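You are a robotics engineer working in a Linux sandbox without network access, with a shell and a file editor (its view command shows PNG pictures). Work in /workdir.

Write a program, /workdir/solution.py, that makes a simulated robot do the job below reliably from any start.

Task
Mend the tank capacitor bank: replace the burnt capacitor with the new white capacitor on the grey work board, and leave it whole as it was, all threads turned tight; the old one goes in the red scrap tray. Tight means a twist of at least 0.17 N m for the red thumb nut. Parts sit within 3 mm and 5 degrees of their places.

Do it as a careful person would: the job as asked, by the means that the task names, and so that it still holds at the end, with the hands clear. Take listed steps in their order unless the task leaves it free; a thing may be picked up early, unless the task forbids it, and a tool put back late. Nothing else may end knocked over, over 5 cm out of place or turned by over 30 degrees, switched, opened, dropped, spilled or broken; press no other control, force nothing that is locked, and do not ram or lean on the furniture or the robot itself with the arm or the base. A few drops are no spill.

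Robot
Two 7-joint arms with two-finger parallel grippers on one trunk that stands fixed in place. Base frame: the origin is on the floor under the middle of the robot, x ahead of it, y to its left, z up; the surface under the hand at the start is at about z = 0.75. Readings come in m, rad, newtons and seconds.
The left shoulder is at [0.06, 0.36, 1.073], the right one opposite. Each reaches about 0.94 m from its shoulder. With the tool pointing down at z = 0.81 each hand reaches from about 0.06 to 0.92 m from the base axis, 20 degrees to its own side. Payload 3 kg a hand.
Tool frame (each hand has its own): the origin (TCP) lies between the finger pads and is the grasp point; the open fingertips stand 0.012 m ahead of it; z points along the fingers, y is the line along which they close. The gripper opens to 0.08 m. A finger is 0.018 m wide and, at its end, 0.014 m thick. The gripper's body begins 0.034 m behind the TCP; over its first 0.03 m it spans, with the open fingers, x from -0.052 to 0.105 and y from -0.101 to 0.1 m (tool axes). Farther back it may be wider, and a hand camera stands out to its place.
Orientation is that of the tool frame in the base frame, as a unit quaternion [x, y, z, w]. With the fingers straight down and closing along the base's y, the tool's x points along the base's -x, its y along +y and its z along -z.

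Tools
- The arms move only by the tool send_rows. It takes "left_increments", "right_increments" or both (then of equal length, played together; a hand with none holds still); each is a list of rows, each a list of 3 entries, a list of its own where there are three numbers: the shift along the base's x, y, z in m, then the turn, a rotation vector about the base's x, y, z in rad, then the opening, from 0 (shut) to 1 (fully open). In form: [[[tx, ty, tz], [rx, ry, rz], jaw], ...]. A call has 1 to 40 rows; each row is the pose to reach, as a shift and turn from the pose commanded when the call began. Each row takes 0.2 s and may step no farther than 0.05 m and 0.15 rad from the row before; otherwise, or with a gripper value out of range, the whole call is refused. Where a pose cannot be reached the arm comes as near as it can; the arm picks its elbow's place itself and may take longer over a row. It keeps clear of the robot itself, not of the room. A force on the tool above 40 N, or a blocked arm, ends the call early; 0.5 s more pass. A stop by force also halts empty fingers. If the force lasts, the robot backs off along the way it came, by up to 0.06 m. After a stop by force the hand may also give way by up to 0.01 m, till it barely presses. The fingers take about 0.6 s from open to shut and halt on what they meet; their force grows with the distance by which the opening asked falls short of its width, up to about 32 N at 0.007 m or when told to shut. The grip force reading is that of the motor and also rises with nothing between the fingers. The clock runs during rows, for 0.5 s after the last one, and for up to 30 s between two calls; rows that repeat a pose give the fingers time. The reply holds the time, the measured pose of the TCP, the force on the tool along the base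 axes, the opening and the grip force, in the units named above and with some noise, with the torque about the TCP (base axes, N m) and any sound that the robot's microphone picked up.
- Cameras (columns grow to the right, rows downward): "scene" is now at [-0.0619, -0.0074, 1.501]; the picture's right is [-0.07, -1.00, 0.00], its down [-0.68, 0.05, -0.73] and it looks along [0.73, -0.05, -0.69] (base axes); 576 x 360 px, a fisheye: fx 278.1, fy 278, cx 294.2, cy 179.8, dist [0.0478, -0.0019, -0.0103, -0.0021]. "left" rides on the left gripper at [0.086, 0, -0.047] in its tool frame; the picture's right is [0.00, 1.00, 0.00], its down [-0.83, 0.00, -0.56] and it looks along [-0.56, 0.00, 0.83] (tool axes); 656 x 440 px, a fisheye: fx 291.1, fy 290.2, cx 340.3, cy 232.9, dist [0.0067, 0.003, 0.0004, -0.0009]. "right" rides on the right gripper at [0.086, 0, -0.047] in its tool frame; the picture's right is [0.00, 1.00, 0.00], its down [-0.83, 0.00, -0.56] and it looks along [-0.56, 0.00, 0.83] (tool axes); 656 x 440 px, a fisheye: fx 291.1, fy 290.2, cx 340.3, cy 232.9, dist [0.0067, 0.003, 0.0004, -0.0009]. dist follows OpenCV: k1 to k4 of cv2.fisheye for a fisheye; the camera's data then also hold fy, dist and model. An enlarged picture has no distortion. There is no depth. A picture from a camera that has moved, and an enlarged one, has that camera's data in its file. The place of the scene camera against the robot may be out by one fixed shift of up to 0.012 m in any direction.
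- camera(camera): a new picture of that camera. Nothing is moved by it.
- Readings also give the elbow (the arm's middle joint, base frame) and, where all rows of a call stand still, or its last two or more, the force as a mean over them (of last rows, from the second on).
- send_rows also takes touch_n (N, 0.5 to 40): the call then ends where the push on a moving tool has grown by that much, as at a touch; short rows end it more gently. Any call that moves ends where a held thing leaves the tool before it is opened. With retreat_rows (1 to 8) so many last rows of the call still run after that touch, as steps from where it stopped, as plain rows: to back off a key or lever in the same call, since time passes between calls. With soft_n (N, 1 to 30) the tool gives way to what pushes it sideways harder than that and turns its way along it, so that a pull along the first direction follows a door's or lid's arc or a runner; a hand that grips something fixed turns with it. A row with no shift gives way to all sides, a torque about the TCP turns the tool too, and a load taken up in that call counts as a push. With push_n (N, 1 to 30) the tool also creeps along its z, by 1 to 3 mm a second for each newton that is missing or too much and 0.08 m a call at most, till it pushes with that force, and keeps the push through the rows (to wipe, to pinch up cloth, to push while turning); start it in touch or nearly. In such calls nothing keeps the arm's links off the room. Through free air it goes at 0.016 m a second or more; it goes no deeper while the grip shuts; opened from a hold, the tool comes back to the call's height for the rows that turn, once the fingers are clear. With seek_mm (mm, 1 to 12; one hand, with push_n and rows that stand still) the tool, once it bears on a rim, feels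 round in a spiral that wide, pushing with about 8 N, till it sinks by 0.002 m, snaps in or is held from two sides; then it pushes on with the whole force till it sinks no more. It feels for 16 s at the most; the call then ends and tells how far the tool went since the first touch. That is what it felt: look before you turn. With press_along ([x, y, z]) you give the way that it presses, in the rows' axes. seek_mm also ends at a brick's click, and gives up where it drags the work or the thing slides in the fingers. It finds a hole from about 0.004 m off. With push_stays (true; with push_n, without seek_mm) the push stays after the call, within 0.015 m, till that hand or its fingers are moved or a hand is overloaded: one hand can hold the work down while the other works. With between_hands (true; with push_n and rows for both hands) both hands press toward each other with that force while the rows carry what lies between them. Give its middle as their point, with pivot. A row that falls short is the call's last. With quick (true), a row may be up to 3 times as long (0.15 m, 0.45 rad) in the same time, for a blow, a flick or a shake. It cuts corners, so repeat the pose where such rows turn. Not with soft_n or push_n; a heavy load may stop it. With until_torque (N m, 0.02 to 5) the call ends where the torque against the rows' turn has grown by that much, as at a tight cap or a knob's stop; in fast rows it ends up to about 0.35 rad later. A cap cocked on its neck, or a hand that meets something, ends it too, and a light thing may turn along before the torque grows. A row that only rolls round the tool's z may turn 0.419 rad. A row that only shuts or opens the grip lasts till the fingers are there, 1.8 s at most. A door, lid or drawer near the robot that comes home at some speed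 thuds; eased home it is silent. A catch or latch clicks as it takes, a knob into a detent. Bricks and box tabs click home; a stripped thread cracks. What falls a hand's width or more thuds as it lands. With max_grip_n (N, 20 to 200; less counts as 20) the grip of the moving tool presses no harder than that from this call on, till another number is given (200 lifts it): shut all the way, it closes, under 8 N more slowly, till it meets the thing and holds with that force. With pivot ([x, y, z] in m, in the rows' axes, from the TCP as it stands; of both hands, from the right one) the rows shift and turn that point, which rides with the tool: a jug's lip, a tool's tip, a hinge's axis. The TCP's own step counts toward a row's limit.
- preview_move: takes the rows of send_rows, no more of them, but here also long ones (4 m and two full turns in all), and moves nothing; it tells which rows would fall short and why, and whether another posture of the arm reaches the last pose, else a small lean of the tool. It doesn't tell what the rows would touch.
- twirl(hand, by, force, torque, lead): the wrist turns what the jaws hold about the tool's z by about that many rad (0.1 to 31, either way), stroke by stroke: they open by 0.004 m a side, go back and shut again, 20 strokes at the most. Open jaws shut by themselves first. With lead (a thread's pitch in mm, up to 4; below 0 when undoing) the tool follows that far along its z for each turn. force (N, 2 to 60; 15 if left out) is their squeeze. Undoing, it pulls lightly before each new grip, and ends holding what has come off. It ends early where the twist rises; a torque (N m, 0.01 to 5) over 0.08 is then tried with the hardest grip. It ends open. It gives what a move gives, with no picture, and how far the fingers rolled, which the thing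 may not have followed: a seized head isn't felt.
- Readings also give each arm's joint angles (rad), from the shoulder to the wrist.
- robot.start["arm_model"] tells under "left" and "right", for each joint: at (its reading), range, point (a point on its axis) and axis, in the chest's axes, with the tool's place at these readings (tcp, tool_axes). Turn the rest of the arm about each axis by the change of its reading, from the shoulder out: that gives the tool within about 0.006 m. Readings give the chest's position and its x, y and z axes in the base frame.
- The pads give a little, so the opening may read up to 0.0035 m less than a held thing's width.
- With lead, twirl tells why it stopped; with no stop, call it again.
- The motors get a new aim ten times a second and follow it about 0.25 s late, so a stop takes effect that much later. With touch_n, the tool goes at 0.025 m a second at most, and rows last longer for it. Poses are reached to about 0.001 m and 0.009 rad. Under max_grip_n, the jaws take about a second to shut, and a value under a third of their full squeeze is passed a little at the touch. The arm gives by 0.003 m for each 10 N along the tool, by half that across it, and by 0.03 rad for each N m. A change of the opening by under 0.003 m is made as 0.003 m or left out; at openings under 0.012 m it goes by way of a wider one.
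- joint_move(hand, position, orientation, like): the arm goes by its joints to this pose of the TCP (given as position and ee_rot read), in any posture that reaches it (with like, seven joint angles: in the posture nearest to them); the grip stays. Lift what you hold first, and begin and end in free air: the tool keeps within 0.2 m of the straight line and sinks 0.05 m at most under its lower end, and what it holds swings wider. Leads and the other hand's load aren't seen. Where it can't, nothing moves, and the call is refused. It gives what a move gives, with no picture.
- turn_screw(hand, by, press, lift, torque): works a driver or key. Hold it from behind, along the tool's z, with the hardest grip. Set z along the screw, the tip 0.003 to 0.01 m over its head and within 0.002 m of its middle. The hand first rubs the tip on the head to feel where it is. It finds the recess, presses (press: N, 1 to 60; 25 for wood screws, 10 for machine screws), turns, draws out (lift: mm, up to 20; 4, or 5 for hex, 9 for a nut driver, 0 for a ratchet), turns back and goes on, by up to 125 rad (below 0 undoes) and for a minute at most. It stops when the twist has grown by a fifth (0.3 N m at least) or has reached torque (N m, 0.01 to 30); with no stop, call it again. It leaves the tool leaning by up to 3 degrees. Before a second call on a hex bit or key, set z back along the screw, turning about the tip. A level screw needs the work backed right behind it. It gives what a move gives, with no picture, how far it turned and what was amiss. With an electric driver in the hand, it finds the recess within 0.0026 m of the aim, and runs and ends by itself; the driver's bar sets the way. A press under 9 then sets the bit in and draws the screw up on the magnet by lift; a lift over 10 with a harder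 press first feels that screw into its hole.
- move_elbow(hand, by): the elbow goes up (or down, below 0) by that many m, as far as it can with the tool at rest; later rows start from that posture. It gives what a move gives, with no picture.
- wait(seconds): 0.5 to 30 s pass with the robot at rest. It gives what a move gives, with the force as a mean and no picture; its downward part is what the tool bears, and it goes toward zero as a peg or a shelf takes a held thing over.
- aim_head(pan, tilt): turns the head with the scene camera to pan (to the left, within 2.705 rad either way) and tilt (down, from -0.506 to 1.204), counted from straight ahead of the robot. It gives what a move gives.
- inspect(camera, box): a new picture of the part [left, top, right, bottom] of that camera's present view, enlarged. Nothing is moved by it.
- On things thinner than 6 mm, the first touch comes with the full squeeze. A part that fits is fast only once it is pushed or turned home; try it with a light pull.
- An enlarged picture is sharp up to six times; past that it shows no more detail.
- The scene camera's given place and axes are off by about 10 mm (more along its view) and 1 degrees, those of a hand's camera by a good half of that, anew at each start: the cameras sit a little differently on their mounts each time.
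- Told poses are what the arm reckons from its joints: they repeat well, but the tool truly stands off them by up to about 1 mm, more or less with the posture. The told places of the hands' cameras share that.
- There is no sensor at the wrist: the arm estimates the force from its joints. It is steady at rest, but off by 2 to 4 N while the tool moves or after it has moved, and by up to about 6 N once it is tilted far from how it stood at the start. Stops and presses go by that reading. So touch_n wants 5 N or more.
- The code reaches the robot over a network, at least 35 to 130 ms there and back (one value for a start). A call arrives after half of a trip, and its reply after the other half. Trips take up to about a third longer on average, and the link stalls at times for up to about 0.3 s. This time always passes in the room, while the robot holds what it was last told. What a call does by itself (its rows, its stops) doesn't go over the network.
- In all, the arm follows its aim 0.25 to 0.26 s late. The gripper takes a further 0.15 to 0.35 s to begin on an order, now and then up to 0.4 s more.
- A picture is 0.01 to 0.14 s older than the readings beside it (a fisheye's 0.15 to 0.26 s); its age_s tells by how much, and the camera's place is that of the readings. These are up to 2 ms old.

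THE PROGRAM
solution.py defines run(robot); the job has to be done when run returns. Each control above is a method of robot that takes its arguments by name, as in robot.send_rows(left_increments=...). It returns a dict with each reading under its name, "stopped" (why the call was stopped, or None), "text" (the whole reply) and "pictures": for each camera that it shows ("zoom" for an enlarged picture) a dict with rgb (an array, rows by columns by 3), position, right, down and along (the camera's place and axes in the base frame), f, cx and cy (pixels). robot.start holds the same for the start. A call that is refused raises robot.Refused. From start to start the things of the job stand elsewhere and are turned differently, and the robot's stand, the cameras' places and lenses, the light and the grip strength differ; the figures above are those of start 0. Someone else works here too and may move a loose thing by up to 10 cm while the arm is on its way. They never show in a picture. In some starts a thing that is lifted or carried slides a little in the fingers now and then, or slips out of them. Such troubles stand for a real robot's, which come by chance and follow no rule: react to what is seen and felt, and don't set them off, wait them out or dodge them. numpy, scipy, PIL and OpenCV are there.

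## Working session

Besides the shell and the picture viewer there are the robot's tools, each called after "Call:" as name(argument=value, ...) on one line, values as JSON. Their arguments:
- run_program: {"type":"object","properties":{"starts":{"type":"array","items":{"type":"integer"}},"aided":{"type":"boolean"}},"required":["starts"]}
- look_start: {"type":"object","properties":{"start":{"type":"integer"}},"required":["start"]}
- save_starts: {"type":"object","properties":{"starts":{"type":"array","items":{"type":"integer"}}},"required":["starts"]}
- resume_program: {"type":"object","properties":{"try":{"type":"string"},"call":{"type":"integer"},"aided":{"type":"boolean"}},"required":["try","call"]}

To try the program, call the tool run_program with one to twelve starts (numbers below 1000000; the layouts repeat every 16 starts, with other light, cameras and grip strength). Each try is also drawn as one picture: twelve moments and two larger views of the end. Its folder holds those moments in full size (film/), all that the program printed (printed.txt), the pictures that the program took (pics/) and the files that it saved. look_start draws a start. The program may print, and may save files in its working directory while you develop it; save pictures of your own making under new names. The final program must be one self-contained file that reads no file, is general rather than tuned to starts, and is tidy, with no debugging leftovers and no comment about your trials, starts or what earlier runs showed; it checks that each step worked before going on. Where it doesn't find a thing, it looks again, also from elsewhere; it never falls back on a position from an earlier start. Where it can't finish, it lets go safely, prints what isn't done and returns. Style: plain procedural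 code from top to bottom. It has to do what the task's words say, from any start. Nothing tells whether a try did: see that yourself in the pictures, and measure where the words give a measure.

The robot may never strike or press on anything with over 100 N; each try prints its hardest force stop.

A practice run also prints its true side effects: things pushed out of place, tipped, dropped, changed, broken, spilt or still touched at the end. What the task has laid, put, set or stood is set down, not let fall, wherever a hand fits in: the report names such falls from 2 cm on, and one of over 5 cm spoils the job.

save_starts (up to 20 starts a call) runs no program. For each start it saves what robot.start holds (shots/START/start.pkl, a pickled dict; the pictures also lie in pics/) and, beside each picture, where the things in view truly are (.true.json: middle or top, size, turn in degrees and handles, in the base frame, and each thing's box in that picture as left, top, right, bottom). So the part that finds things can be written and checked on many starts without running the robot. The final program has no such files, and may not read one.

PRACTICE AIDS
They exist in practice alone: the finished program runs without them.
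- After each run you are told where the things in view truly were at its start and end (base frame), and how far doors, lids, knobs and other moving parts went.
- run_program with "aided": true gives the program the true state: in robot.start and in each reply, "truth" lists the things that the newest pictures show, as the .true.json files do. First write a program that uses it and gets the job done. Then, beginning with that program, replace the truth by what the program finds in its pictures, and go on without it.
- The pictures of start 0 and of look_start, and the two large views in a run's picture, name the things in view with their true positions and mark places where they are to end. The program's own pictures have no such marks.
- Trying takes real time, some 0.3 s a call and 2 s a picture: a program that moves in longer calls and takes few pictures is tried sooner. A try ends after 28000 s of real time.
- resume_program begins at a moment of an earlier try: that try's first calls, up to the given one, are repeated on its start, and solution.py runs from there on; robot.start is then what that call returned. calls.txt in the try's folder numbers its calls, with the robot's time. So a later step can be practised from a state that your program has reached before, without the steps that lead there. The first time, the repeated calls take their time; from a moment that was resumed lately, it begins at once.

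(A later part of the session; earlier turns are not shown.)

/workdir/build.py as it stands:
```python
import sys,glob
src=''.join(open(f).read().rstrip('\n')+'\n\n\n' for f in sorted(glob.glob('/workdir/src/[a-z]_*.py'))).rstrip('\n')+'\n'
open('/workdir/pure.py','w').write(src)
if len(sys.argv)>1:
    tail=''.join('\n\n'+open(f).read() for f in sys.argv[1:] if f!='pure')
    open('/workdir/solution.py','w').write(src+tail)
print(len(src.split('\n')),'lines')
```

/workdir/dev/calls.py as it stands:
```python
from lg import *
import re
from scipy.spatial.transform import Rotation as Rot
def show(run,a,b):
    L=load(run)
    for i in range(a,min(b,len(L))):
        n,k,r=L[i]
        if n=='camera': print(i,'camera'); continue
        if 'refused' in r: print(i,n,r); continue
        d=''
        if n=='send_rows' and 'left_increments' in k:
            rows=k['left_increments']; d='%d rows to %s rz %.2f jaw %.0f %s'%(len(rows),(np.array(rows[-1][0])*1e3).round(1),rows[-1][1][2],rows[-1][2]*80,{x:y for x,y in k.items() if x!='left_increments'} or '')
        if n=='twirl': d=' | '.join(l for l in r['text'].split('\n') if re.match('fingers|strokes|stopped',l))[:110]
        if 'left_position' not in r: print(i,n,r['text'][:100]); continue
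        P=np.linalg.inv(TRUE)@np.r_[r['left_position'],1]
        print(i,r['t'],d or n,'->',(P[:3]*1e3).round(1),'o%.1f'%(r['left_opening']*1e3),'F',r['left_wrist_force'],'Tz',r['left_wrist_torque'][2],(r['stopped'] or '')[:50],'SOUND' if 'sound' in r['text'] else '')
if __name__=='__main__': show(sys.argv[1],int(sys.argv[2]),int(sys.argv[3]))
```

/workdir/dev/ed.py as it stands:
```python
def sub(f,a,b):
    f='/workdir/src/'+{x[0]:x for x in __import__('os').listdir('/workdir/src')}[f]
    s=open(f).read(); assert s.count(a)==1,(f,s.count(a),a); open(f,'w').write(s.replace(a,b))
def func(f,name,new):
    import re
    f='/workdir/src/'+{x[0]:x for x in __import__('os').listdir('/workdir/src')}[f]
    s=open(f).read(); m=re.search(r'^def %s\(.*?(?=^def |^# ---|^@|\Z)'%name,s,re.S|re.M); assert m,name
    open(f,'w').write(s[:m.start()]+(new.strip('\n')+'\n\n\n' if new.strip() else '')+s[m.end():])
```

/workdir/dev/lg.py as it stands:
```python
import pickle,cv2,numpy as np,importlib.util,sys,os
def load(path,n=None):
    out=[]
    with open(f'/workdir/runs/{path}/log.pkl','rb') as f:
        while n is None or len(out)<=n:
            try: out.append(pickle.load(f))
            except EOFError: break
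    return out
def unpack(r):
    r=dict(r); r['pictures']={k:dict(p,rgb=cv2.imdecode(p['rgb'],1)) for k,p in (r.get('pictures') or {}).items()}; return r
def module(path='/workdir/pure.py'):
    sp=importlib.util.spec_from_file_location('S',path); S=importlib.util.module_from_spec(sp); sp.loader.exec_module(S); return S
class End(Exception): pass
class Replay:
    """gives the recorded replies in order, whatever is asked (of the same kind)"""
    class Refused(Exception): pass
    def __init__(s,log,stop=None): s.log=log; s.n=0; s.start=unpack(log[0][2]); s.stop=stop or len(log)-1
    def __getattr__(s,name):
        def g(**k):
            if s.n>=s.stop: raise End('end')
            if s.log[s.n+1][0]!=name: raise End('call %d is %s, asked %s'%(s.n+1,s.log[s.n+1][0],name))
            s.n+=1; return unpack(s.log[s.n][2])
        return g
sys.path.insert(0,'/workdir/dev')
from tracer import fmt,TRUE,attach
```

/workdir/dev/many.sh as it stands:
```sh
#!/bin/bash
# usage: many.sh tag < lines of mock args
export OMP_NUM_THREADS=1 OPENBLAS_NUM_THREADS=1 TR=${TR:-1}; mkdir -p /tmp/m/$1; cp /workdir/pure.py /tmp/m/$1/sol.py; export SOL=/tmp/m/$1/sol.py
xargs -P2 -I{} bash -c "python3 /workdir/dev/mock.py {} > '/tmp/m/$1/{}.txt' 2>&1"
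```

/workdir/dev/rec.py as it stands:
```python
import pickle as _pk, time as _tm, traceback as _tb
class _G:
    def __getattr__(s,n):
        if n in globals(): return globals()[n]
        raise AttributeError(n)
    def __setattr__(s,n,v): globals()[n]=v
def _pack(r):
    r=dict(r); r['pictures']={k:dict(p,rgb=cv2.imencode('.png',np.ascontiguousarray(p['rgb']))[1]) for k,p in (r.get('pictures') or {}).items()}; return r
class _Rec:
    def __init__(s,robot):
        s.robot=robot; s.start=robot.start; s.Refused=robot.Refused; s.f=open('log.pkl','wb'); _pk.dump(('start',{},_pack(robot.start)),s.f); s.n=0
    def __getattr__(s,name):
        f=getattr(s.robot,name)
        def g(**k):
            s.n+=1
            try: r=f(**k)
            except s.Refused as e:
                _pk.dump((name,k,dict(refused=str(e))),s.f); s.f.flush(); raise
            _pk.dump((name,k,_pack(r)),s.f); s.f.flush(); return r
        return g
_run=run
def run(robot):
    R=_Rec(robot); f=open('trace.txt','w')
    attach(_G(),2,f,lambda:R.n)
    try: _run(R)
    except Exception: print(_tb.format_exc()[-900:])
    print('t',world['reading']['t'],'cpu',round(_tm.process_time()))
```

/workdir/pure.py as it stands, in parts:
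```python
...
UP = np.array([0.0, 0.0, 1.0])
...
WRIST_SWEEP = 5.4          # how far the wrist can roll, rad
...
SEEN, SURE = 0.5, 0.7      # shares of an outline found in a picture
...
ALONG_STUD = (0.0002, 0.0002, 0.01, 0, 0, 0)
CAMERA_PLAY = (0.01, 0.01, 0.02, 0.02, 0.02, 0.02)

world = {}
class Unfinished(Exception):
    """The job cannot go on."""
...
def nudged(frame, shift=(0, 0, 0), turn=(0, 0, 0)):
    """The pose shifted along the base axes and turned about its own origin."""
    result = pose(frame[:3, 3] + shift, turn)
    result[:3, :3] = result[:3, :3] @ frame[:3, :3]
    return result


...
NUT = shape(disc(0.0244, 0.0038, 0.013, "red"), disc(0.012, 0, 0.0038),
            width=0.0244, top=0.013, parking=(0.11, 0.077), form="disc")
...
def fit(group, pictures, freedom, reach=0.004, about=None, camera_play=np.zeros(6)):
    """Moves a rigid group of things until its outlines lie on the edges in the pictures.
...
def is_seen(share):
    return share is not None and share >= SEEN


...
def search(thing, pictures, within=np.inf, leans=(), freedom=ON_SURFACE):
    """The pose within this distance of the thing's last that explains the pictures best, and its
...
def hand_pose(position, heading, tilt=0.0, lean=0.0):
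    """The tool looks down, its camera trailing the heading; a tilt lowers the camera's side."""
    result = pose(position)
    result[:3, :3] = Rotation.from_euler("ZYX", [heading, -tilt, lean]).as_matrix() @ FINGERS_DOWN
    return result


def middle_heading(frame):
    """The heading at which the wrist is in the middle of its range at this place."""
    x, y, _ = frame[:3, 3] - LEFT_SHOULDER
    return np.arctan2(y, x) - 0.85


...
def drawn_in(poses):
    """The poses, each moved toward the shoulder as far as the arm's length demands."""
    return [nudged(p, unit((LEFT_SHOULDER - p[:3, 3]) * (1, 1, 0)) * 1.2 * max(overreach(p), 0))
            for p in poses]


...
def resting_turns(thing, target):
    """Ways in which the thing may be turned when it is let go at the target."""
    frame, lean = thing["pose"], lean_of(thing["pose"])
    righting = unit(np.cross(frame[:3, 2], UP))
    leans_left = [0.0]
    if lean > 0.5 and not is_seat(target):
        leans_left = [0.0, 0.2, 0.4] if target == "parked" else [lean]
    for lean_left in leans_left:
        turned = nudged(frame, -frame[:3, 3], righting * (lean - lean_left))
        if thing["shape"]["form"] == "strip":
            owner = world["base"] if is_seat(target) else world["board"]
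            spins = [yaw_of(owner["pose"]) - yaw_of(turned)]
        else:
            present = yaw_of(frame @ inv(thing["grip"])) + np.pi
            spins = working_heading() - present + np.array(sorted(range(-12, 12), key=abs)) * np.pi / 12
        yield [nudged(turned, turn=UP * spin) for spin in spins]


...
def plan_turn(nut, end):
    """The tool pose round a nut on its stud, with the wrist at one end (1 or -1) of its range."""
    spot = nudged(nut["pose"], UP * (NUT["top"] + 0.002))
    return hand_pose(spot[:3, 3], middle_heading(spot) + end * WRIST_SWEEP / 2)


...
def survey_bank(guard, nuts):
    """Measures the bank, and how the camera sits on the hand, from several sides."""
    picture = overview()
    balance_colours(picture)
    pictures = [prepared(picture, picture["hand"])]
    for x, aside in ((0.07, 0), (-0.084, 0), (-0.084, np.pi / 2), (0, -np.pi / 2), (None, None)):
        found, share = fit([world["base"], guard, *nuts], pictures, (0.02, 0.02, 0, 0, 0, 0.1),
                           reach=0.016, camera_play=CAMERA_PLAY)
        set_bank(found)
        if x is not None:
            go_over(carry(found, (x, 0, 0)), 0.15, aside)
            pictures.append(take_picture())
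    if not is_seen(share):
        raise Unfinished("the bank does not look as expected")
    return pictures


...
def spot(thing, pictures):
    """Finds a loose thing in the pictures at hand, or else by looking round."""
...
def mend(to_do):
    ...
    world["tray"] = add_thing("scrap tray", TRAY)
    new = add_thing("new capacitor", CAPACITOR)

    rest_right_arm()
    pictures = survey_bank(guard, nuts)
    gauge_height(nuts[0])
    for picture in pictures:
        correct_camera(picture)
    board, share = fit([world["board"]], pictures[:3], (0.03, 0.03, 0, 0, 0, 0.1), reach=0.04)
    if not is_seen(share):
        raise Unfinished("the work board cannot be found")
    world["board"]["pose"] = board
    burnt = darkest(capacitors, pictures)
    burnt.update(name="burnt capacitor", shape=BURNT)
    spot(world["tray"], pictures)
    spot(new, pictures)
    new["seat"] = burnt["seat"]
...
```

View /workdir/runs/012_start7/film.png

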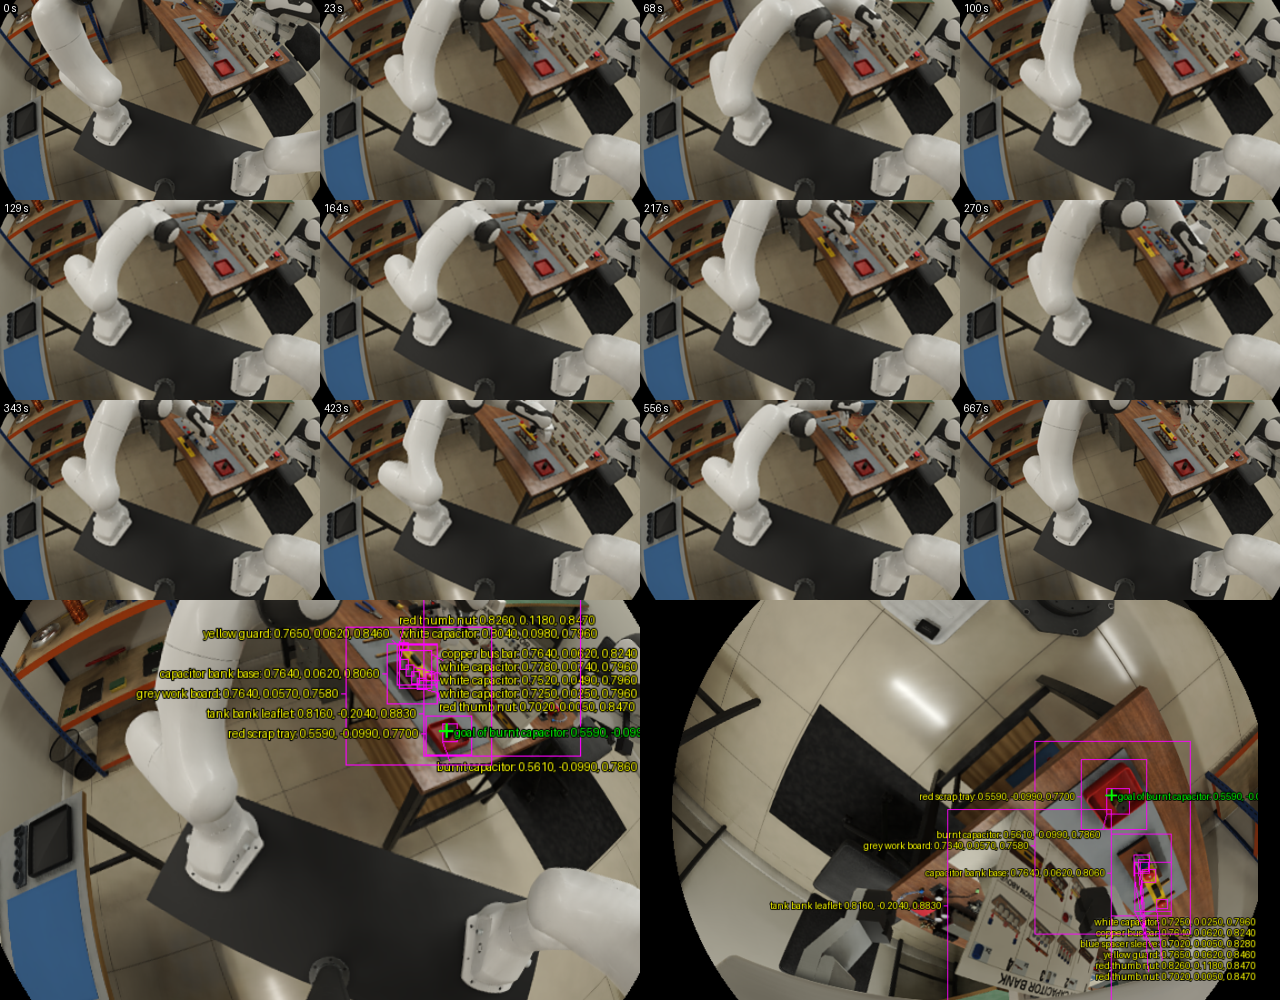

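```bash
cd /workdir; cat > dev/an.py <<'EOF'
import sys,re,glob
seat={'new':0.014,'bus':0.060,'sleeve':0.063,'guard':0.081}
for run in sys.argv[1:]:
    o=[]; sinks=[]; hs=[]; shares=[]
    for l in open(f'/workdir/runs/{run}/trace.txt'):
        w=l.split()
        if 'survey_bank' in l: head=re.search(r'<.*share \S+',l)[0]
        if w[2]=='gauge_height': head+=' T'+w[-1]
        if w[2]=='spot' : head+=' '+re.search(r'<[^>]*>',l)[0]
        if w[2]=='sink' and w[4]=='0.008': sinks.append('%.1f'%(float(w[6])*1e3))
        elif w[2]=='sink' and w[4]=='=': o.append(l.strip()[:120])
        if w[2]=='height_on_stud': hs.append(w[-1] if w[-1]=='None' else '%.1f'%(float(w[-1])*1e3))
        if w[2]=='track_bank' and w[-1]!='None': shares.append(float(w[-1])); last=re.search(r'<[^>]*>',l)[0]
        if (w[2] in('search','track','examine') and float(w[0])>35) or (w[2]=='>' and w[3] in('find','refind_bank')): o.append(l.strip()[:120])
    print('==',run,head); print('  sinks',*sinks); print('  heights',*hs); print('  bank',min(shares or [0]),last if shares else '')
    for l in o[:int(__import__('os').environ.get('N',8))]: print('    ',l)
EOF
python3 dev/an.py 012_start{2,4,7,9,13}; grep -E "VERDICT" /tmp/m/c/*.txt | cut -c10-150 | sed 's/own cpu/cpu/; s/.txt:VERDICT//'
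```

```text
== 012_start2 <0.0 1.6 -0.0 y0.1 l0.0> mount [  5.    6.3 -19.5   1.1  -2.   -7.5] share 0.9272 T0.7489 <-256.5 34.8 -1.1 y0.7 l0.0> <-159.7 -21.5 -1.1 y-42.5 l0.0>
  sinks -0.8 0.5 -0.6 0.8 1.0 0.0 -0.8 -0.4 -0.3 0.4 0.4 -0.6 0.2 -1.1
  heights 12.9 59.9 63.7 63.7 81.5 91.2 90.8 90.1 85.8 90.2 86.0
  bank 0.887 <-0.3 6.8 -1.1 y-0.9 l0.0>
     272.2 130    search sleeve 2 (pic) = (<-48.7 77.8 -1.1 y1.0 l0.0>,0.6479)
== 012_start4 <0.9 0.6 -0.0 y-0.1 l0.0> mount [ 2.1 -2.5 -2.9 -4.3 -3.4 -6.3] share 0.9281 T0.7498 <-253.5 -35.8 -0.2 y-20.3 l0.0> <66.9 86.5 -0.2 y-40.1 l0.0>
  sinks -0.6 -0.1 -0.5 0.2 0.3 -0.0 -0.2 -0.4 -2.0 -0.1 -0.5 15.9 -1.0 -0.4 -1.0
  heights 13.1 59.8 62.6 63.2 80.7 91.1 90.7 90.5 85.3 90.9 85.6
  bank 0.8472 <3.0 2.2 -0.2 y-0.4 l0.0>
== 012_start7 <1.1 -0.4 0.0 y-0.1 l0.0> mount [ -4.9   1.7   1.6   2.3  -4.  -10.2] share 0.9115 T0.7502 <-255.6 33.6 0.2 y0.2 l0.0> <-144.7 28.0 0.2 y-39.3 l0.0>
  sinks -0.6 -0.1 -0.2 1.1 0.1 -0.0 1.6 -0.5 -0.7 34.8 -0.2 -0.7 -0.8 -0.4 7.2 -0.5
  heights 13.0 59.9 63.1 63.3 80.8 90.9 90.8 90.3 86.1 90.4 86.0
  bank 0.9556 <5.1 2.4 0.2 y-1.8 l0.0>
== 012_start9 <-0.5 -1.1 -0.0 y-0.3 l0.0> mount [-10.   -3.5   4.6 -11.3   2.5   9.6] share 0.9587 T0.7500 <-257.7 34.1 -0.0 y-0.2 l0.0> <-143.9 25.7 -0.0 y-48.8 l0.0>
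  sinks 1.3 1.5 -0.3 0.3 0.4 0.1 1.0 0.6 0.2 0.1 -0.1 0.2 0.4 8.0 0.0
  heights 13.4 60.5 63.4 63.3 81.0 91.1 90.8 90.5 85.2 90.8 85.6
  bank 0.6289 <1.3 -1.5 0.0 y-0.5 l0.0>
== 012_start13 <-0.7 0.2 0.0 y-0.3 l0.0> mount [ -7.5  -1.4   9.2 -10.   -8.5  -1.8] share 0.9569 T0.7500 <-257.4 35.1 -0.0 y0.2 l0.0> <-142.0 69.2 -0.0 y-45.8 l0.0>
  sinks -0.2 0.1 0.2 0.5 0.7 -0.1 -0.0 -0.0 29.9 -0.7 0.4 0.4 0.0 0.4 -1.0
  heights 13.4 60.3 63.2 63.4 80.5 90.6 90.8 90.3 86.1 91.2 85.5
  bank 0.9228 <-1.1 5.5 -0.0 y-0.1 l0.0>
0 112 drop5=back ok t 736 cpu 13 pictures 64
0 115 drop7=up ok t 735 cpu 18 pictures 60
0 121 drop9=up ok t 737 cpu 17 pictures 61
0 122 drop9=back ok t 730 cpu 19 pictures 59
0 123 drop10=up ['guard', 'sleeve0', 'nut0', 'sleeve1', 'nut1'] t 396 cpu 14 pictures 38
0 124 drop10=lie ['guard', 'sleeve0', 'nut0', 'sleeve1', 'nut1'] t 486 cpu 16 pictures 55
0 128 drop11=back ok t 730 cpu 15 pictures 60
0 138 move=tray after=0 ['burnt'] t 702 cpu 12 pictures 56
10 120 drop8=back ok t 738 cpu 16 pictures 61
10 144 move=bar after=8 ok t 708 cpu 12 pictures 57
11 133 drop14=up ['nut0', 'nut1 loose'] t 481 cpu 13 pictures 54
12 108 drop4=lie ['guard', 'sleeve0', 'nut0', 'nut1', 'new', 'burnt'] t 268 cpu 6 pictures 18
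12 113 drop6=up ok t 741 cpu 16 pictures 63
12 125 drop10=back ok t 732 cpu 15 pictures 64
13 114 drop6=back ok t 732 cpu 23 pictures 60
13 127 drop11=lie ['guard', 'sleeve0', 'nut0', 'nut1'] t 414 cpu 12 pictures 42
13 139 move=tray after=6 ['burnt'] t 699 cpu 11 pictures 55
13 145 move=nut0 after=12 ok t 705 cpu 12 pictures 56
14 106 drop3=back ['new', 'burnt'] t 24 cpu 1 pictures 7
14 116 drop7=lie ['bar', 'guard', 'sleeve0', 'nut0', 'sleeve1', 'nut1', 'new', 'burnt'] t 368 cpu 11 pictures 30
14 130 drop12=back ok t 729 cpu 16 pictures 59
14 136 move=new after=7 ok t 700 cpu 11 pictures 56
15 105 drop3=up ['guard', 'nut0', 'nut1', 'new', 'burnt'] t 265 cpu 4 pictures 20
15 107 drop4=up ['guard', 'sleeve0', 'nut0', 'nut1', 'new', 'burnt'] t 274 cpu 8 pictures 21
15 111 drop5=lie ['guard', 'sleeve0', 'nut0', 'sleeve1', 'nut1', 'new', 'burnt'] t 286 cpu 7 pictures 21
15 131 drop13=up ok t 725 cpu 12 pictures 62
2 102 drop1=back ok t 696 cpu 10 pictures 55
3 104 drop2=back ok t 697 cpu 10 pictures 55
3 110 drop5=up ok t 719 cpu 13 pictures 59
3 119 drop8=lie ['bar', 'guard', 'sleeve0', 'nut0', 'sleeve1', 'nut1', 'new'] t 350 cpu 13 pictures 31
3 140 move=base after=0 ['nut0', 'nut1', 'new', 'burnt'] t 273 cpu 38 pictures 14
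3 143 move=guard after=11 ok t 715 cpu 12 pictures 59
4 101 drop1=up ok t 702 cpu 10 pictures 55
5 141 move=base after=3 ok t 757 cpu 45 pictures 60
6 109 drop4=back ok t 721 cpu 11 pictures 59
6 126 drop11=up ok t 729 cpu 16 pictures 60
6 146 move=sleeve1 after=9 ['new', 'burnt'] t 31 cpu 2 pictures 7
7 118 drop8=up ok t 731 cpu 17 pictures 61
7 129 drop12=up ok t 745 cpu 17 pictures 62
7 132 drop13=back ok t 723 cpu 12 pictures 59
7 134 drop14=back ok t 725 cpu 13 pictures 59
7 135 move=new after=0 ok t 697 cpu 12 pictures 55
8 103 drop2=up ok t 708 cpu 10 pictures 58
8 117 drop7=back ok t 735 cpu 18 pictures 63
9 137 move=new after=7 ok t 720 cpu 12 pictures 60
9 142 move=base after=9 ok t 744 cpu 43 pictures 59
```

```bash
cd /workdir; cat > /tmp/e2.py <<'EOF'
exec(open('/workdir/dev/ed.py').read())
sub('a','CAMERA_PLAY = (0.01, 0.01, 0.02, 0.02, 0.02, 0.02)','CAMERA_PLAY = (0.0006, 0.0006, 0.0012, 0.0012, 0.0012, 0.0012)')
sub('g','((0.07, 0), (-0.084, 0), (-0.084, np.pi / 2), (0, -np.pi / 2), (None, None))','((0, -np.pi / 2), (0.07, 0), (-0.084, np.pi / 2), (-0.084, 0), (None, None))')
sub('g','''    if not is_seen(share):
        raise Unfinished("the bank does not look as expected")''','''    if (share or 0) < SURE:
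        raise Unfinished("the bank does not look as expected")''')
sub('g','fit([world["board"]], pictures[:3],','fit([world["board"]], pictures[::2],')
sub('d','''    spot = nudged(nut["pose"], UP * (NUT["top"] + 0.002))
    return hand_pose(spot[:3, 3], middle_heading(spot) + end * WRIST_SWEEP / 2)''','''    spot = nudged(nut["pose"], UP * (NUT["top"] + 0.003))
    return drawn_in([hand_pose(spot[:3, 3], middle_heading(spot) + end * WRIST_SWEEP / 2)])[0]''')
EOF
grep -n "pictures\[:3\]" src/*; for s in 4 7 9 13; do grep -B7 -A6 -E "sink.*= 0.0(15|34|07|29|08)[0-9]* F" runs/012_start$s/trace.txt | grep -v "^--" | cut -c1-130 | grep -v " aim \|transfer"; echo; done | head -90
```

```text
src/g_run.py:109:    board, share = fit([world["board"]], pictures[:3], (0.03, 0.03, 0, 0, 0, 0.1), reach=0.04)
 375.1 193    height_on_stud sleeve 1 = 0.06317 
 384.3 199    lift guard = None grip [ 0.8  0.  17. ]
 387.4 201    track_load = None grip [ 0.7  0.  17.4]
 387.4 201    track_bank = True <2.1 1.3 -0.2 y0.3 l0.0> 1
 391.6 204    sink 0.8542 0.008 = 0.01588 F[-1.2, -1.3, 0.5]
 393.9 207    track_load = None grip [ 0.9  0.  17.6]
 393.9 207    track_bank = True <2.1 1.1 -0.2 y0.3 l0.0> 1
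 398.6 210    sink 0.8544 0.008 = -0.001003 F[1.3, -1.1, 1.4]
 401.1 213    track_bank = True <2.2 1.2 -0.2 y0.3 l0.0> 0.984
 401.1 213    height_on_stud guard = 0.08068 

 312.9 164    height_on_stud bus bar = 0.05985 
 320.5 170    lift sleeve 2 = None grip [ 0.8  0.  14.1]
 323.8 172    track_load = None grip [ 0.8  0.  14.2]
 323.8 172    track_bank = True <2.8 -1.0 0.2 y-0.1 l0.0> 1
 327.4 175    sink 0.8334 0.008 = 0.03476 F[-1.6, 0.1, 1.0]
 329.5 178    track_load = None grip [ 0.8  0.  14.3]
 329.5 178    track_bank = True <2.9 -0.6 0.2 y0.0 l0.0> 1
 333.5 180    sink 0.8335 0.008 = -0.0001503 F[-2.0, -1.4, 1.7]
 335.8 183    track_bank = True <3.0 -0.5 0.2 y-0.0 l0.0> 1
 335.8 183    height_on_stud sleeve 2 = 0.06307 
 390.0 224    height_on_stud nut 2 = 0.09092 
 397.8 230    lift nut 1 = None grip [-0.1 -0.  14.3]
 401.2 232    track_load = None grip [-0.1 -0.  13.3]
 401.2 232    track_bank = True <3.1 -0.8 0.2 y-0.0 l0.0> 1
 404.8 235    sink 0.8603 0.008 = 0.007169 F[-1.1, -1.6, 0.8]
 406.9 238    track_load = None grip [-0.1 -0.  13.4]
 406.9 238    track_bank = True <2.8 -0.7 0.2 y-0.1 l0.0> 1
 409.6 240    sink 0.8604 0.008 = -0.0004801 F[-1.5, -0.1, 2.8]
 411.8 243    track_bank = True <2.7 -1.0 0.2 y-0.1 l0.0> 1
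 411.8 243    height_on_stud nut 1 = 0.0908 

 391.3 223    height_on_stud nut 2 = 0.09115 
 399.2 229    lift nut 1 = None grip [ 0.5 -0.  14.4]
 402.4 231    track_load = None grip [ 0.5 -0.  15.1]
 402.4 231    track_bank = True <0.6 -2.5 0.0 y-0.6 l0.0> 1
 406.0 234    sink 0.8619 0.008 = 0.008033 F[-1.5, 1.0, -0.2]
 408.1 237    track_load = None grip [ 0.5 -0.  15.5]
 408.1 237    track_bank = True <0.3 -2.5 0.0 y-0.6 l0.0> 1
 410.9 239    sink 0.8623 0.008 = 2.16e-05 F[-0.3, 0.3, -0.9]
 413.1 242    track_bank = True <0.2 -2.8 0.0 y-0.6 l0.0> 1
 413.1 242    height_on_stud nut 1 = 0.09076 

 300.1 152    height_on_stud new capacitor = 0.01342 
 309.0 158    lift bus bar = None grip [-0.4  0.  21.3]
 311.9 160    track_load = None grip [-0.5  0.  21.8]
 311.9 160    track_bank = True <0.0 0.2 -0.0 y-0.3 l0.0> 1
 316.2 163    sink 0.8378 0.008 = 0.02991 F[0.5, 1.0, 2.0]
 318.5 166    track_load = None grip [ 0.8 -0.  20.9]
 318.5 166    track_bank = True <-0.7 0.4 -0.0 y-0.4 l0.0> 0.9522
 322.9 168    sink 0.8369 0.008 = -0.0006682 F[0.1, -0.1, -0.4]
 325.3 171    track_bank = True <-0.8 0.4 -0.0 y-0.4 l0.0> 1
 325.3 171    height_on_stud bus bar = 0.06031 
```

```bash
cd /workdir; python3 /tmp/e2.py; cd dev; for a in "4 200 211" "7 171 181" "7 231 241" "9 230 240" "13 159 169"; do set -- $a; echo == $1; python3 calls.py 012_start$1 $2 $3 | grep -v camera | sed -e "s/rz.*jaw 0//; s/{'touch_n': /T/; s/Tz.*//" | cut -c1-120; done; python3 - <<'EOF'
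from lg import *
L=load('012_start13',162); print(L[160][2].keys()); print(L[160][2]['truth'] if isinstance(L[160][2]['truth'],str) else str(L[160][2]['truth'])[:600])
EOF
```

```text
== 4
200 387.4 12 rows to [ 110.1 -110.   113.8]   -> [  2.1   0.4 130.1] o49.3 F [0.5, -1.0, 0.2] 
202 388.9 3 rows to [-0.2  0.1 -9.9]   -> [  2.3   0.4 120.9] o49.3 F [1.0, -0.9, -0.7] 
203 390.3 7 rows to [  0.    0.  -30.7]  T7} -> [ 2.100e+00 -1.000e-01  1.144e+02] o49.3 F [0.8, -1.7, 0.8] 
204 391.6 5 rows to [  0.    0.  -24.2]  T9} -> [  2.5   0.2 114.1] o49.3 F [-1.2, -1.3, 0.5] 
205 392.6 2 rows to [0.  0.  7.1]  T20} -> [  2.3   0.6 120. ] o49.3 F [0.0, 0.0, -2.6] 
206 393.9 3 rows to [-0.2 -0.2 10.2]   -> [  1.3   0.3 130.4] o49.3 F [1.1, -1.2, -0.5] 
208 395.4 3 rows to [  0.6   0.5 -10. ]   -> [  2.8   0.6 120.3] o49.3 F [0.9, -1.5, 0.1] 
209 396.8 6 rows to [  0.    0.  -29.9]  T7} -> [  2.6   0.5 115.1] o49.3 F [1.6, -0.9, -0.9] 
210 398.6 5 rows to [  0.    0.  -24.7]  T9} -> [ 2.4  0.  97.4] o49.3 F [1.3, -1.1, 1.4] 
== 7
171 323.8 13 rows to [148.   37.8 108. ]   -> [ 86.3  -0.5 127.9] o17.3 F [-1.8, -0.1, 1.3] 
173 325.1 3 rows to [  0.8  -0.9 -10.5]   -> [ 86.3  -2.6 116.8] o17.3 F [-1.7, 0.1, -0.2] 
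174 326.3 10 rows to [  0.    0.  -47.4]  T7} -> [ 86.1  -2.4 112.3] o17.3 F [-0.9, 0.7, 0.7] 
175 327.4 9 rows to [  0.    0.  -42.9]  T9} -> [ 86.2  -2.3 112.2] o17.3 F [-1.6, 0.1, 1.0] 
176 328.3 2 rows to [0.  0.  6.2]  T20} -> [ 86.3  -2.1 118.1] o17.3 F [-1.3, -0.9, -0.4] 
177 329.5 3 rows to [-0.3  0.3  9.3]   -> [ 86.1  -1.3 127.4] o17.3 F [-1.7, -0.4, -0.5] 
179 330.9 3 rows to [ 0.   0.4 -9.9]   -> [ 86.3  -1.3 117.6] o17.3 F [-0.8, -0.1, 0.7] 
180 333.5 10 rows to [  0.    0.  -48.1]  T7} -> [86.  -1.3 77.3] o17.3 F [-2.0, -1.4, 1.7] 
== 7
231 401.2 14 rows to [ -85.2 -192.6  109.1]   -> [-81.9  -0.7 127.8] o23.7 F [-0.7, -1.0, 0.6] 
233 402.5 3 rows to [  0.7   0.8 -11.3]   -> [-80.4  -0.9 117.3] o23.7 F [-0.7, -0.6, 0.4] 
234 403.7 5 rows to [  0.   0. -21.]  T7} -> [-81.1  -1.3 111.6] o23.7 F [-1.8, -1.0, 0.8] 
235 404.8 4 rows to [  0.    0.  -15.3]  T9} -> [-80.8  -1.1 111.5] o23.7 F [-1.1, -1.6, 0.8] 
236 405.8 2 rows to [0. 0. 6.]  T20} -> [-80.8  -0.8 117. ] o23.7 F [-1.3, -0.3, 0.0] 
237 406.9 3 rows to [-0.2  0.1  9.5]   -> [-80.5  -0.6 127. ] o23.7 F [-0.9, -1.1, 0.5] 
239 408.2 3 rows to [ -0.5  -0.4 -10.4]   -> [-81.5  -0.4 116.2] o23.7 F [-0.7, -0.4, 0.1] 
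240 409.6 4 rows to [  0.    0.  -19.8]  T7} -> [-81.9  -0.8 103.9] o23.7 F [-1.5, -0.1, 2.8] 
== 9
230 402.4 13 rows to [ -83.6 -191.8  106.7]   -> [-83.9  -0.8 127.3] o23.9 F [-0.9, 0.8, 0.2] 
232 403.8 3 rows to [ 0.5  0.3 -9.2]   -> [-83.2  -1.6 117.6] o23.9 F [-0.8, 0.0, -0.2] 
233 404.9 4 rows to [  0.    0.  -19.7]  T7} -> [-83.1  -1.6 114.1] o23.9 F [-1.8, 0.1, 0.5] 
234 406.0 4 rows to [  0.    0.  -16.2]  T9} -> [-83.1  -1.5 113.9] o23.9 F [-1.5, 1.0, -0.2] 
235 406.9 2 rows to [0.  0.  5.2]  T20} -> [-83.   -1.4 118.5] o23.9 F [-0.6, -0.2, -0.4] 
236 408.1 3 rows to [-0.6  0.1  9.6]   -> [-83.3  -1.1 128.8] o23.9 F [-0.3, -0.3, -1.1] 
238 409.4 3 rows to [ -0.5  -0.1 -10.3]   -> [-83.7  -0.8 118.5] o23.9 F [-0.7, 0.9, -1.6] 
239 410.9 5 rows to [  0.    0.  -20.2]  T7} -> [-83.5  -0.5 106.3] o23.9 F [-0.3, 0.3, -0.9] 
== 13
159 311.9 11 rows to [ 82.7 -86.5 114.3]   -> [ -0.9   0.4 134.2] o19.6 F [0.3, 0.3, -1.5] 
161 313.2 3 rows to [ 0.4  0.9 -9.4]   -> [ -0.8   0.8 125.1] o19.6 F [-0.2, 0.5, -1.2] 
162 314.8 11 rows to [  0.    0.  -51.3]  T7} -> [  0.    0.6 113.9] o19.6 F [-0.3, 1.2, 0.1] 
163 316.2 9 rows to [  0.    0.  -40.1]  T9} -> [1.000e-01 2.000e-01 1.117e+02] o19.6 F [0.5, 1.0, 2.0] 
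164 317.3 3 rows to [ 0.   0.  14.1]  T20} -> [ -0.4   1.4 124.2] o19.6 F [0.4, 1.2, -2.2] 
165 318.5 3 rows to [ 0.8 -0.2 10.6]   -> [-1.00e-01  5.00e-01  1.35e+02] o19.6 F [0.1, 0.8, -1.6] 
167 319.9 3 rows to [  0.2  -1.  -11.1]   -> [ -0.7  -0.8 123.2] o19.6 F [0.2, 1.1, -1.7] 
168 322.9 11 rows to [  0.    0.  -50.3]  T7} -> [-0.4 -1.5 80.2] o19.6 F [0.1, -0.1, -0.4] 
dict_keys(['stopped', 'text', 'taken', 'truth', 'pictures'])
[{'name': 'white capacitor', 'centre': [0.802, 0.094, 0.796], 'size': [0.026, 0.026, 0.053], 'yaw': -135.0, 'tilt': 0, 'foot_top_z': [0.77, 0.823]}, {'name': 'white capacitor', 'centre': [0.776, 0.069, 0.796], 'size': [0.026, 0.026, 0.053], 'yaw': -135.0, 'tilt': 0, 'foot_top_z': [0.77, 0.823]}, {'name': 'white capacitor', 'centre': [0.75, 0.044, 0.796], 'size': [0.026, 0.026, 0.053], 'yaw': -95.0, 'tilt': 0, 'foot_top_z': [0.77, 0.823]}, {'name': 'white capacitor', 'centre': [0.725, 0.018, 0.796], 'size': [0.026, 0.026, 0.053], 'yaw': -135.0, 'tilt': 0, 'foot_top_z': [0.77, 0.823]}, {'name': 
```

```bash
cd /workdir/dev; cat > t21.py <<'EOF'
from lg import *
np.set_printoptions(suppress=True,precision=2,linewidth=150)
G={}
for s in (2,4,7,9,13):
    L=load('012_start%d'%s); prev=None
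    for i,(n,k,r) in enumerate(L):
        if n in('camera','preview_move'): continue
        p=np.array(r['left_position'])
        if n=='send_rows' and 'left_increments' in k and prev is not None and not r['stopped']:
            rows=k['left_increments']; d=np.array(rows[-1][0]); err=(p-prev-d)*1e3; rot=np.linalg.norm(rows[-1][1])
            kind=('touch' if 'touch_n' in k else 'plain')+(' roll' if rot>0.2 else ' still' if not d.any() else ' small' if np.linalg.norm(d)<0.015 else ' big')+(' afterstop' if st else '')
            G.setdefault(kind,[]).append(np.r_[err,last])
            last=err
        else: last=np.zeros(3)
        prev=p; st=bool(r['stopped'])
for k,v in sorted(G.items()):
    v=np.array(v); print('%-26s n%4d'%(k,len(v)),'mean',v[:,:3].mean(0),'sd',v[:,:3].std(0),'corr with last',np.array([np.corrcoef(v[:,j],v[:,j+3])[0,1] if v[:,j+3].std()>0 else 0 for j in range(3)]))
EOF
python3 t21.py
```

```text
plain big                  n 241 mean [-0.02  0.   -0.  ] sd [0.4  0.36 0.39] corr with last [-0.39 -0.36 -0.48]
plain big afterstop        n  25 mean [-0.09  0.03  0.15] sd [0.27 0.28 0.24] corr with last [0 0 0]
plain roll                 n 440 mean [-0.    0.01  0.02] sd [0.58 0.72 0.7 ] corr with last [-0.69 -0.76 -0.75]
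plain roll afterstop       n   2 mean [0.3 0.2 0. ] sd [0.1 0.2 0.3] corr with last [0 0 0]
plain small                n 149 mean [-0.01 -0.05 -0.03] sd [0.35 0.38 0.45] corr with last [-0.49 -0.45 -0.54]
plain still                n  67 mean [-0.01  0.01 -0.01] sd [0.15 0.21 0.29] corr with last [-0.26 -0.37 -0.36]
plain still afterstop      n  70 mean [-0.21  0.15 -0.13] sd [0.44 0.46 0.27] corr with last [0 0 0]
touch big                  n 122 mean [ 0.03 -0.01  0.  ] sd [0.33 0.31 0.4 ] corr with last [-0.51 -0.28 -0.36]
touch small                n  53 mean [-0.    0.02 -0.16] sd [0.27 0.19 0.39] corr with last [-0.02 -0.01 -0.36]
touch small afterstop      n   5 mean [-0.36  0.24 -0.85] sd [0.44 0.14 0.47] corr with last [0 0 0]
```

```bash
cd /tmp/m/c; for f in "0 123 drop10=up" "0 124 drop10=lie" "11 133 drop14=up" "12 108 drop4=lie" "13 127 drop11=lie" "14 116 drop7=lie" "15 105 drop3=up" "15 107 drop4=up" "15 111 drop5=lie" "3 119 drop8=lie" "0 138 move=tray after=0" "13 139 move=tray after=6" "3 140 move=base after=0"; do echo "== $f"; grep -E "DROP|MOVED|Stopped|examine|CRASH|REACH|Error|release burnt" "$f.txt" | head -6 | cut -c1-150 | sed 's/Not done.*//'; done
```

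```text
== 0 123 drop10=up
   [mock 322] release burnt [-206.  -33.    4.] fall -0.1 lean 0.00
   [mock 374] DROP sleeve1 up [ 75. -71.  -0.] yaw 19
 387.8     examine sleeve 2 <75.8 -70.7 -0.7 y45.4 l0.0> = True <75.7 -70.7 -0.7 y44.1 l0.0> loose
Stopped: the fingers cannot get round the sleeve 2. 
== 0 124 drop10=lie
   [mock 315] release burnt [-206.  -33.    4.] fall 0.1 lean 0.00
   [mock 366] DROP sleeve1 lie [-100.   60.    9.] yaw -71
 378.3     examine sleeve 2 <-115.8 67.7 9.3 y-6.5 l90.0> = True <-116.0 67.9 9.3 y133.2 l90.0> loose
Stopped: the sleeve 2 does not go where it belongs. 
== 11 133 drop14=up
   [mock 323] release burnt [-255.   35.    4.] fall -0.3 lean 0.00
   [mock 456] DROP nut0 up [ 42. -60.  -0.] yaw 147
 475.3     examine nut 1 <42.0 -60.7 0.3 y170.8 l0.0> = True <41.7 -60.7 -0.1 y176.7 l0.5> loose
Stopped: the fingers cannot get round the nut 1. 
== 12 108 drop4=lie
   [mock 248] DROP sleeve0 lie [-243.  -87.    9.] yaw -118
 261.9     examine sleeve 1 <-237.6 -78.9 -0.5 y-0.1 l0.0> = True <-243.2 -86.0 8.5 y130.9 l90.0> loose
Stopped: the fingers cannot get round the sleeve 1. 
== 13 127 drop11=lie
   [mock 314] release burnt [-255.   35.    4.] fall -0.0 lean 0.00
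   [mock 396] DROP sleeve0 lie [ -4. -86.   9.] yaw 2
 408.4     examine sleeve 1 <-5.0 -94.4 0.4 y-64.8 l45.8> = True <-3.8 -86.2 8.9 y-5.9 l90.0> loose
Stopped: the fingers cannot get round the sleeve 1. 
   [mock 414] OUT OF REACH [0.78  0.009 0.967] [-2.36  0.    0.  ]
== 14 116 drop7=lie
   [mock 308] DROP burnt lie [39. 72. 53.] yaw -9
 322.5     examine burnt capacitor <40.6 71.5 -0.4 y32.9 l0.0> = True <38.9 71.6 6.6 y36.8 l0.1> loose
   [mock 339] CRASH ['tray'] [ 0.622 -0.136  0.806]
   [mock 343] CRASH ['tray'] [ 0.622 -0.136  0.806]
   [mock 346] CRASH ['tray'] [ 0.622 -0.136  0.806]
Stopped: the hand cannot get to where it is needed. 
== 15 105 drop3=up
   [mock 230] DROP guard up [316.  79.  -0.] yaw 139
Stopped: the guard cannot be found. 
== 15 107 drop4=up
   [mock 254] DROP sleeve0 up [  7. -97.  -0.] yaw 178
 266.6     examine sleeve 1 <7.1 -96.3 -0.2 y3.8 l0.0> = True <7.2 -96.3 -0.2 y2.6 l0.0> loose
Stopped: the fingers cannot get round the sleeve 1. 
== 15 111 drop5=lie
   [mock 268] DROP sleeve1 lie [ 78. -69.   9.] yaw -60
 280.0     examine sleeve 2 <60.5 -64.5 8.8 y-24.6 l90.0> = True <60.4 -64.5 8.8 y111.6 l90.0> loose
Stopped: the fingers cannot get round the sleeve 2. 
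   [mock 286] OUT OF REACH [0.805 0.072 1.   ] [-2.36 -0.   -0.  ]
== 3 119 drop8=lie
   [mock 316] release burnt [-255.   35.    4.] fall 0.0 lean 0.00
   [mock 327] DROP new lie [ 99. -72.  13.] yaw -3
 341.8     examine new capacitor <119.9 -31.4 13.0 y141.1 l90.0> = True <99.4 -72.5 13.0 y20.3 l90.0> loose
Stopped: the fingers cannot get round the new capacitor. 
== 0 138 move=tray after=0
   [mock 315] release burnt [-206.  -33.    4.] fall -0.2 lean 0.00
   [mock 316] MOVED tray [-174.   50.    0.]
== 13 139 move=tray after=6
   [mock 314] release burnt [-254.   35.    4.] fall -0.1 lean 0.00
   [mock 315] MOVED tray [-256.  -45.    0.]
== 3 140 move=base after=0
   [mock 224] MOVED base [-22.  66.   0.]
Stopped: the bank cannot be found. 
```

```bash
cd /tmp/m/c; sed -n '/DROP/,$p' "0 124 drop10=lie.txt" | grep -v search | head -32 | cut -c1-140; sed -n '/MOVED/,$p' "3 140 move=base after=0.txt" | head -20 | cut -c1-140
```

```text
   [mock 366] DROP sleeve1 lie [-100.   60.    9.] yaw -71
Looking for the sleeve 2 again: it slipped out of the fingers.
 369.2  > find sleeve 2
 378.3     examine sleeve 2 <-115.8 67.7 9.3 y-6.5 l90.0> = True <-116.0 67.9 9.3 y133.2 l90.0> loose
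   [mock 393] pick 11 sleeve1 grip [-9.2 -0.   8.3] heading 19 tilt 0.10
   [mock 401] touch ['board']
 401.1     sink 0.7728 0.008 = -9.738e-07 F[0.0, 0.0, 0.0]
   [mock 402] release sleeve1 [ 0. 68.  9.] fall 0.0 lean 1.57
   [mock 410] pick 12 sleeve1 grip [-10.4   0.1   5. ] heading -45 tilt -0.00
   [mock 416] touch ['board']
 416.0     sink 0.7704 0.008 = -7.019e-07 F[0.0, 0.0, 0.0]
   [mock 417] release sleeve1 [ 0. 68.  9.] fall 0.0 lean 1.57
   [mock 425] pick 13 sleeve1 grip [-9.2 -0.1  5. ] heading -44 tilt -0.00
   [mock 430] touch ['board']
 430.7     sink 0.7704 0.008 = -7.765e-05 F[0.0, 0.0, 0.0]
   [mock 431] release sleeve1 [-0. 68.  9.] fall -0.1 lean 1.57
   [mock 439] pick 14 sleeve1 grip [-8.9  0.   4.9] heading -45 tilt -0.00
   [mock 445] touch ['board']
 445.5     sink 0.7703 0.008 = -5.446e-06 F[0.0, 0.0, 0.0]
   [mock 446] release sleeve1 [ 1. 68.  9.] fall 0.0 lean 1.57
   [mock 454] pick 15 sleeve1 grip [-9.1 -0.2  4.9] heading -44 tilt -0.00
   [mock 460] touch ['board']
 460.4     sink 0.7703 0.008 = -3.635e-05 F[0.0, 0.0, 0.0]
   [mock 461] release sleeve1 [-0. 68.  9.] fall 0.0 lean 1.57
   [mock 469] pick 16 sleeve1 grip [-9.2 -0.2  4.9] heading -45 tilt -0.00
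   [mock 475] touch ['board']
 475.3     sink 0.7704 0.008 = -6.15e-05 F[0.0, 0.0, 0.0]
   [mock 476] release sleeve1 [-0. 68.  9.] fall 0.0 lean 1.57
Stopped: the sleeve 2 does not go where it belongs. Not done: putting the bank together, tightening the nuts.
 478.1  > withdraw
VERDICT ['guard', 'sleeve0', 'nut0', 'sleeve1', 'nut1'] t 486 own cpu 16 pictures 55
   [mock 224] MOVED base [-22.  66.   0.]
Looking for the guard again: the fingers did not close on it.
 231.1  > find guard
 234.1     track_bank = False <-0.3 3.6 0.3 y2.9 l0.0> 0.0281
 234.1  > refind_bank
Stopped: the bank cannot be found. Not done: taking the bank apart, putting the burnt capacitor in the tray, fitting the new capacitor, putt
 235.8  > withdraw
VERDICT ['nut0', 'nut1', 'new', 'burnt'] t 273 own cpu 38 pictures 14
```

```bash
cd /workdir; cat > /tmp/e3.py <<'EOF'
exec(open('/workdir/dev/ed.py').read())
sub('d','''        leans_left = [0.0, 0.2, 0.4] if target == "parked" else [lean]''','''        toppling = np.arctan2(thing["shape"]["width"], thing["shape"]["top"])
        leans_left = toppling * np.array([0, 0.4, 0.8]) if target == "parked" else [lean]''')
EOF
python3 /tmp/e3.py; python3 build.py dev/tracer.py dev/rec.py; printf '0 124 drop10=lie\n14 106\n' | dev/many.sh d; grep -E "VERDICT|Stopped|Looking|CRASH|REACH|DROP|Error|survey" /tmp/m/d/*.txt | cut -c1-200; sed -n '/DROP/,$p' "/tmp/m/d/0 124 drop10=lie.txt" | grep mock | head -8
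```

```text
1314 lines
/tmp/m/d/0 124 drop10=lie.txt:  20.4     survey_bank guard (nut 1,nut 2) = (pic,pic,pic,pic) <0.2 0.0 0.0 y-0.0 l0.0> mount [-5.   2.7  4.7 -6.2  5.9 -2.7] share 0.9377 gain [1.   1.   1.05]
/tmp/m/d/0 124 drop10=lie.txt:   [mock 363] DROP sleeve1 lie [-100.   60.    9.] yaw -71
/tmp/m/d/0 124 drop10=lie.txt:Looking for the sleeve 2 again: it slipped out of the fingers.
/tmp/m/d/0 124 drop10=lie.txt:Stopped: the sleeve 2 does not go where it belongs. Not done: putting the bank together, tightening the nuts.
/tmp/m/d/0 124 drop10=lie.txt:VERDICT ['guard', 'sleeve0', 'nut0', 'sleeve1', 'nut1'] t 486 own cpu 15 pictures 56
/tmp/m/d/14 106.txt:Stopped: the bank cannot be found. Not done: taking the bank apart, putting the burnt capacitor in the tray, fitting the new capacitor, putting the bank together, tightening the nu
/tmp/m/d/14 106.txt:VERDICT ['new', 'burnt'] t 25 own cpu 1 pictures 7
   [mock 363] DROP sleeve1 lie [-100.   60.    9.] yaw -71
   [mock 388] pick 11 sleeve1 grip [-9.  -0.   8.5] heading 19 tilt 0.10
   [mock 396] touch ['board']
   [mock 397] release sleeve1 [ 0. 68.  9.] fall -0.1 lean 1.57
   [mock 405] pick 12 sleeve1 grip [-8.7  0.   4.6] heading -45 tilt -0.00
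   [mock 411] touch ['board']
   [mock 412] release sleeve1 [ 0. 69.  9.] fall -0.0 lean 1.57
   [mock 420] pick 13 sleeve1 grip [-7.9  0.   4.9] heading -45 tilt -0.00
```

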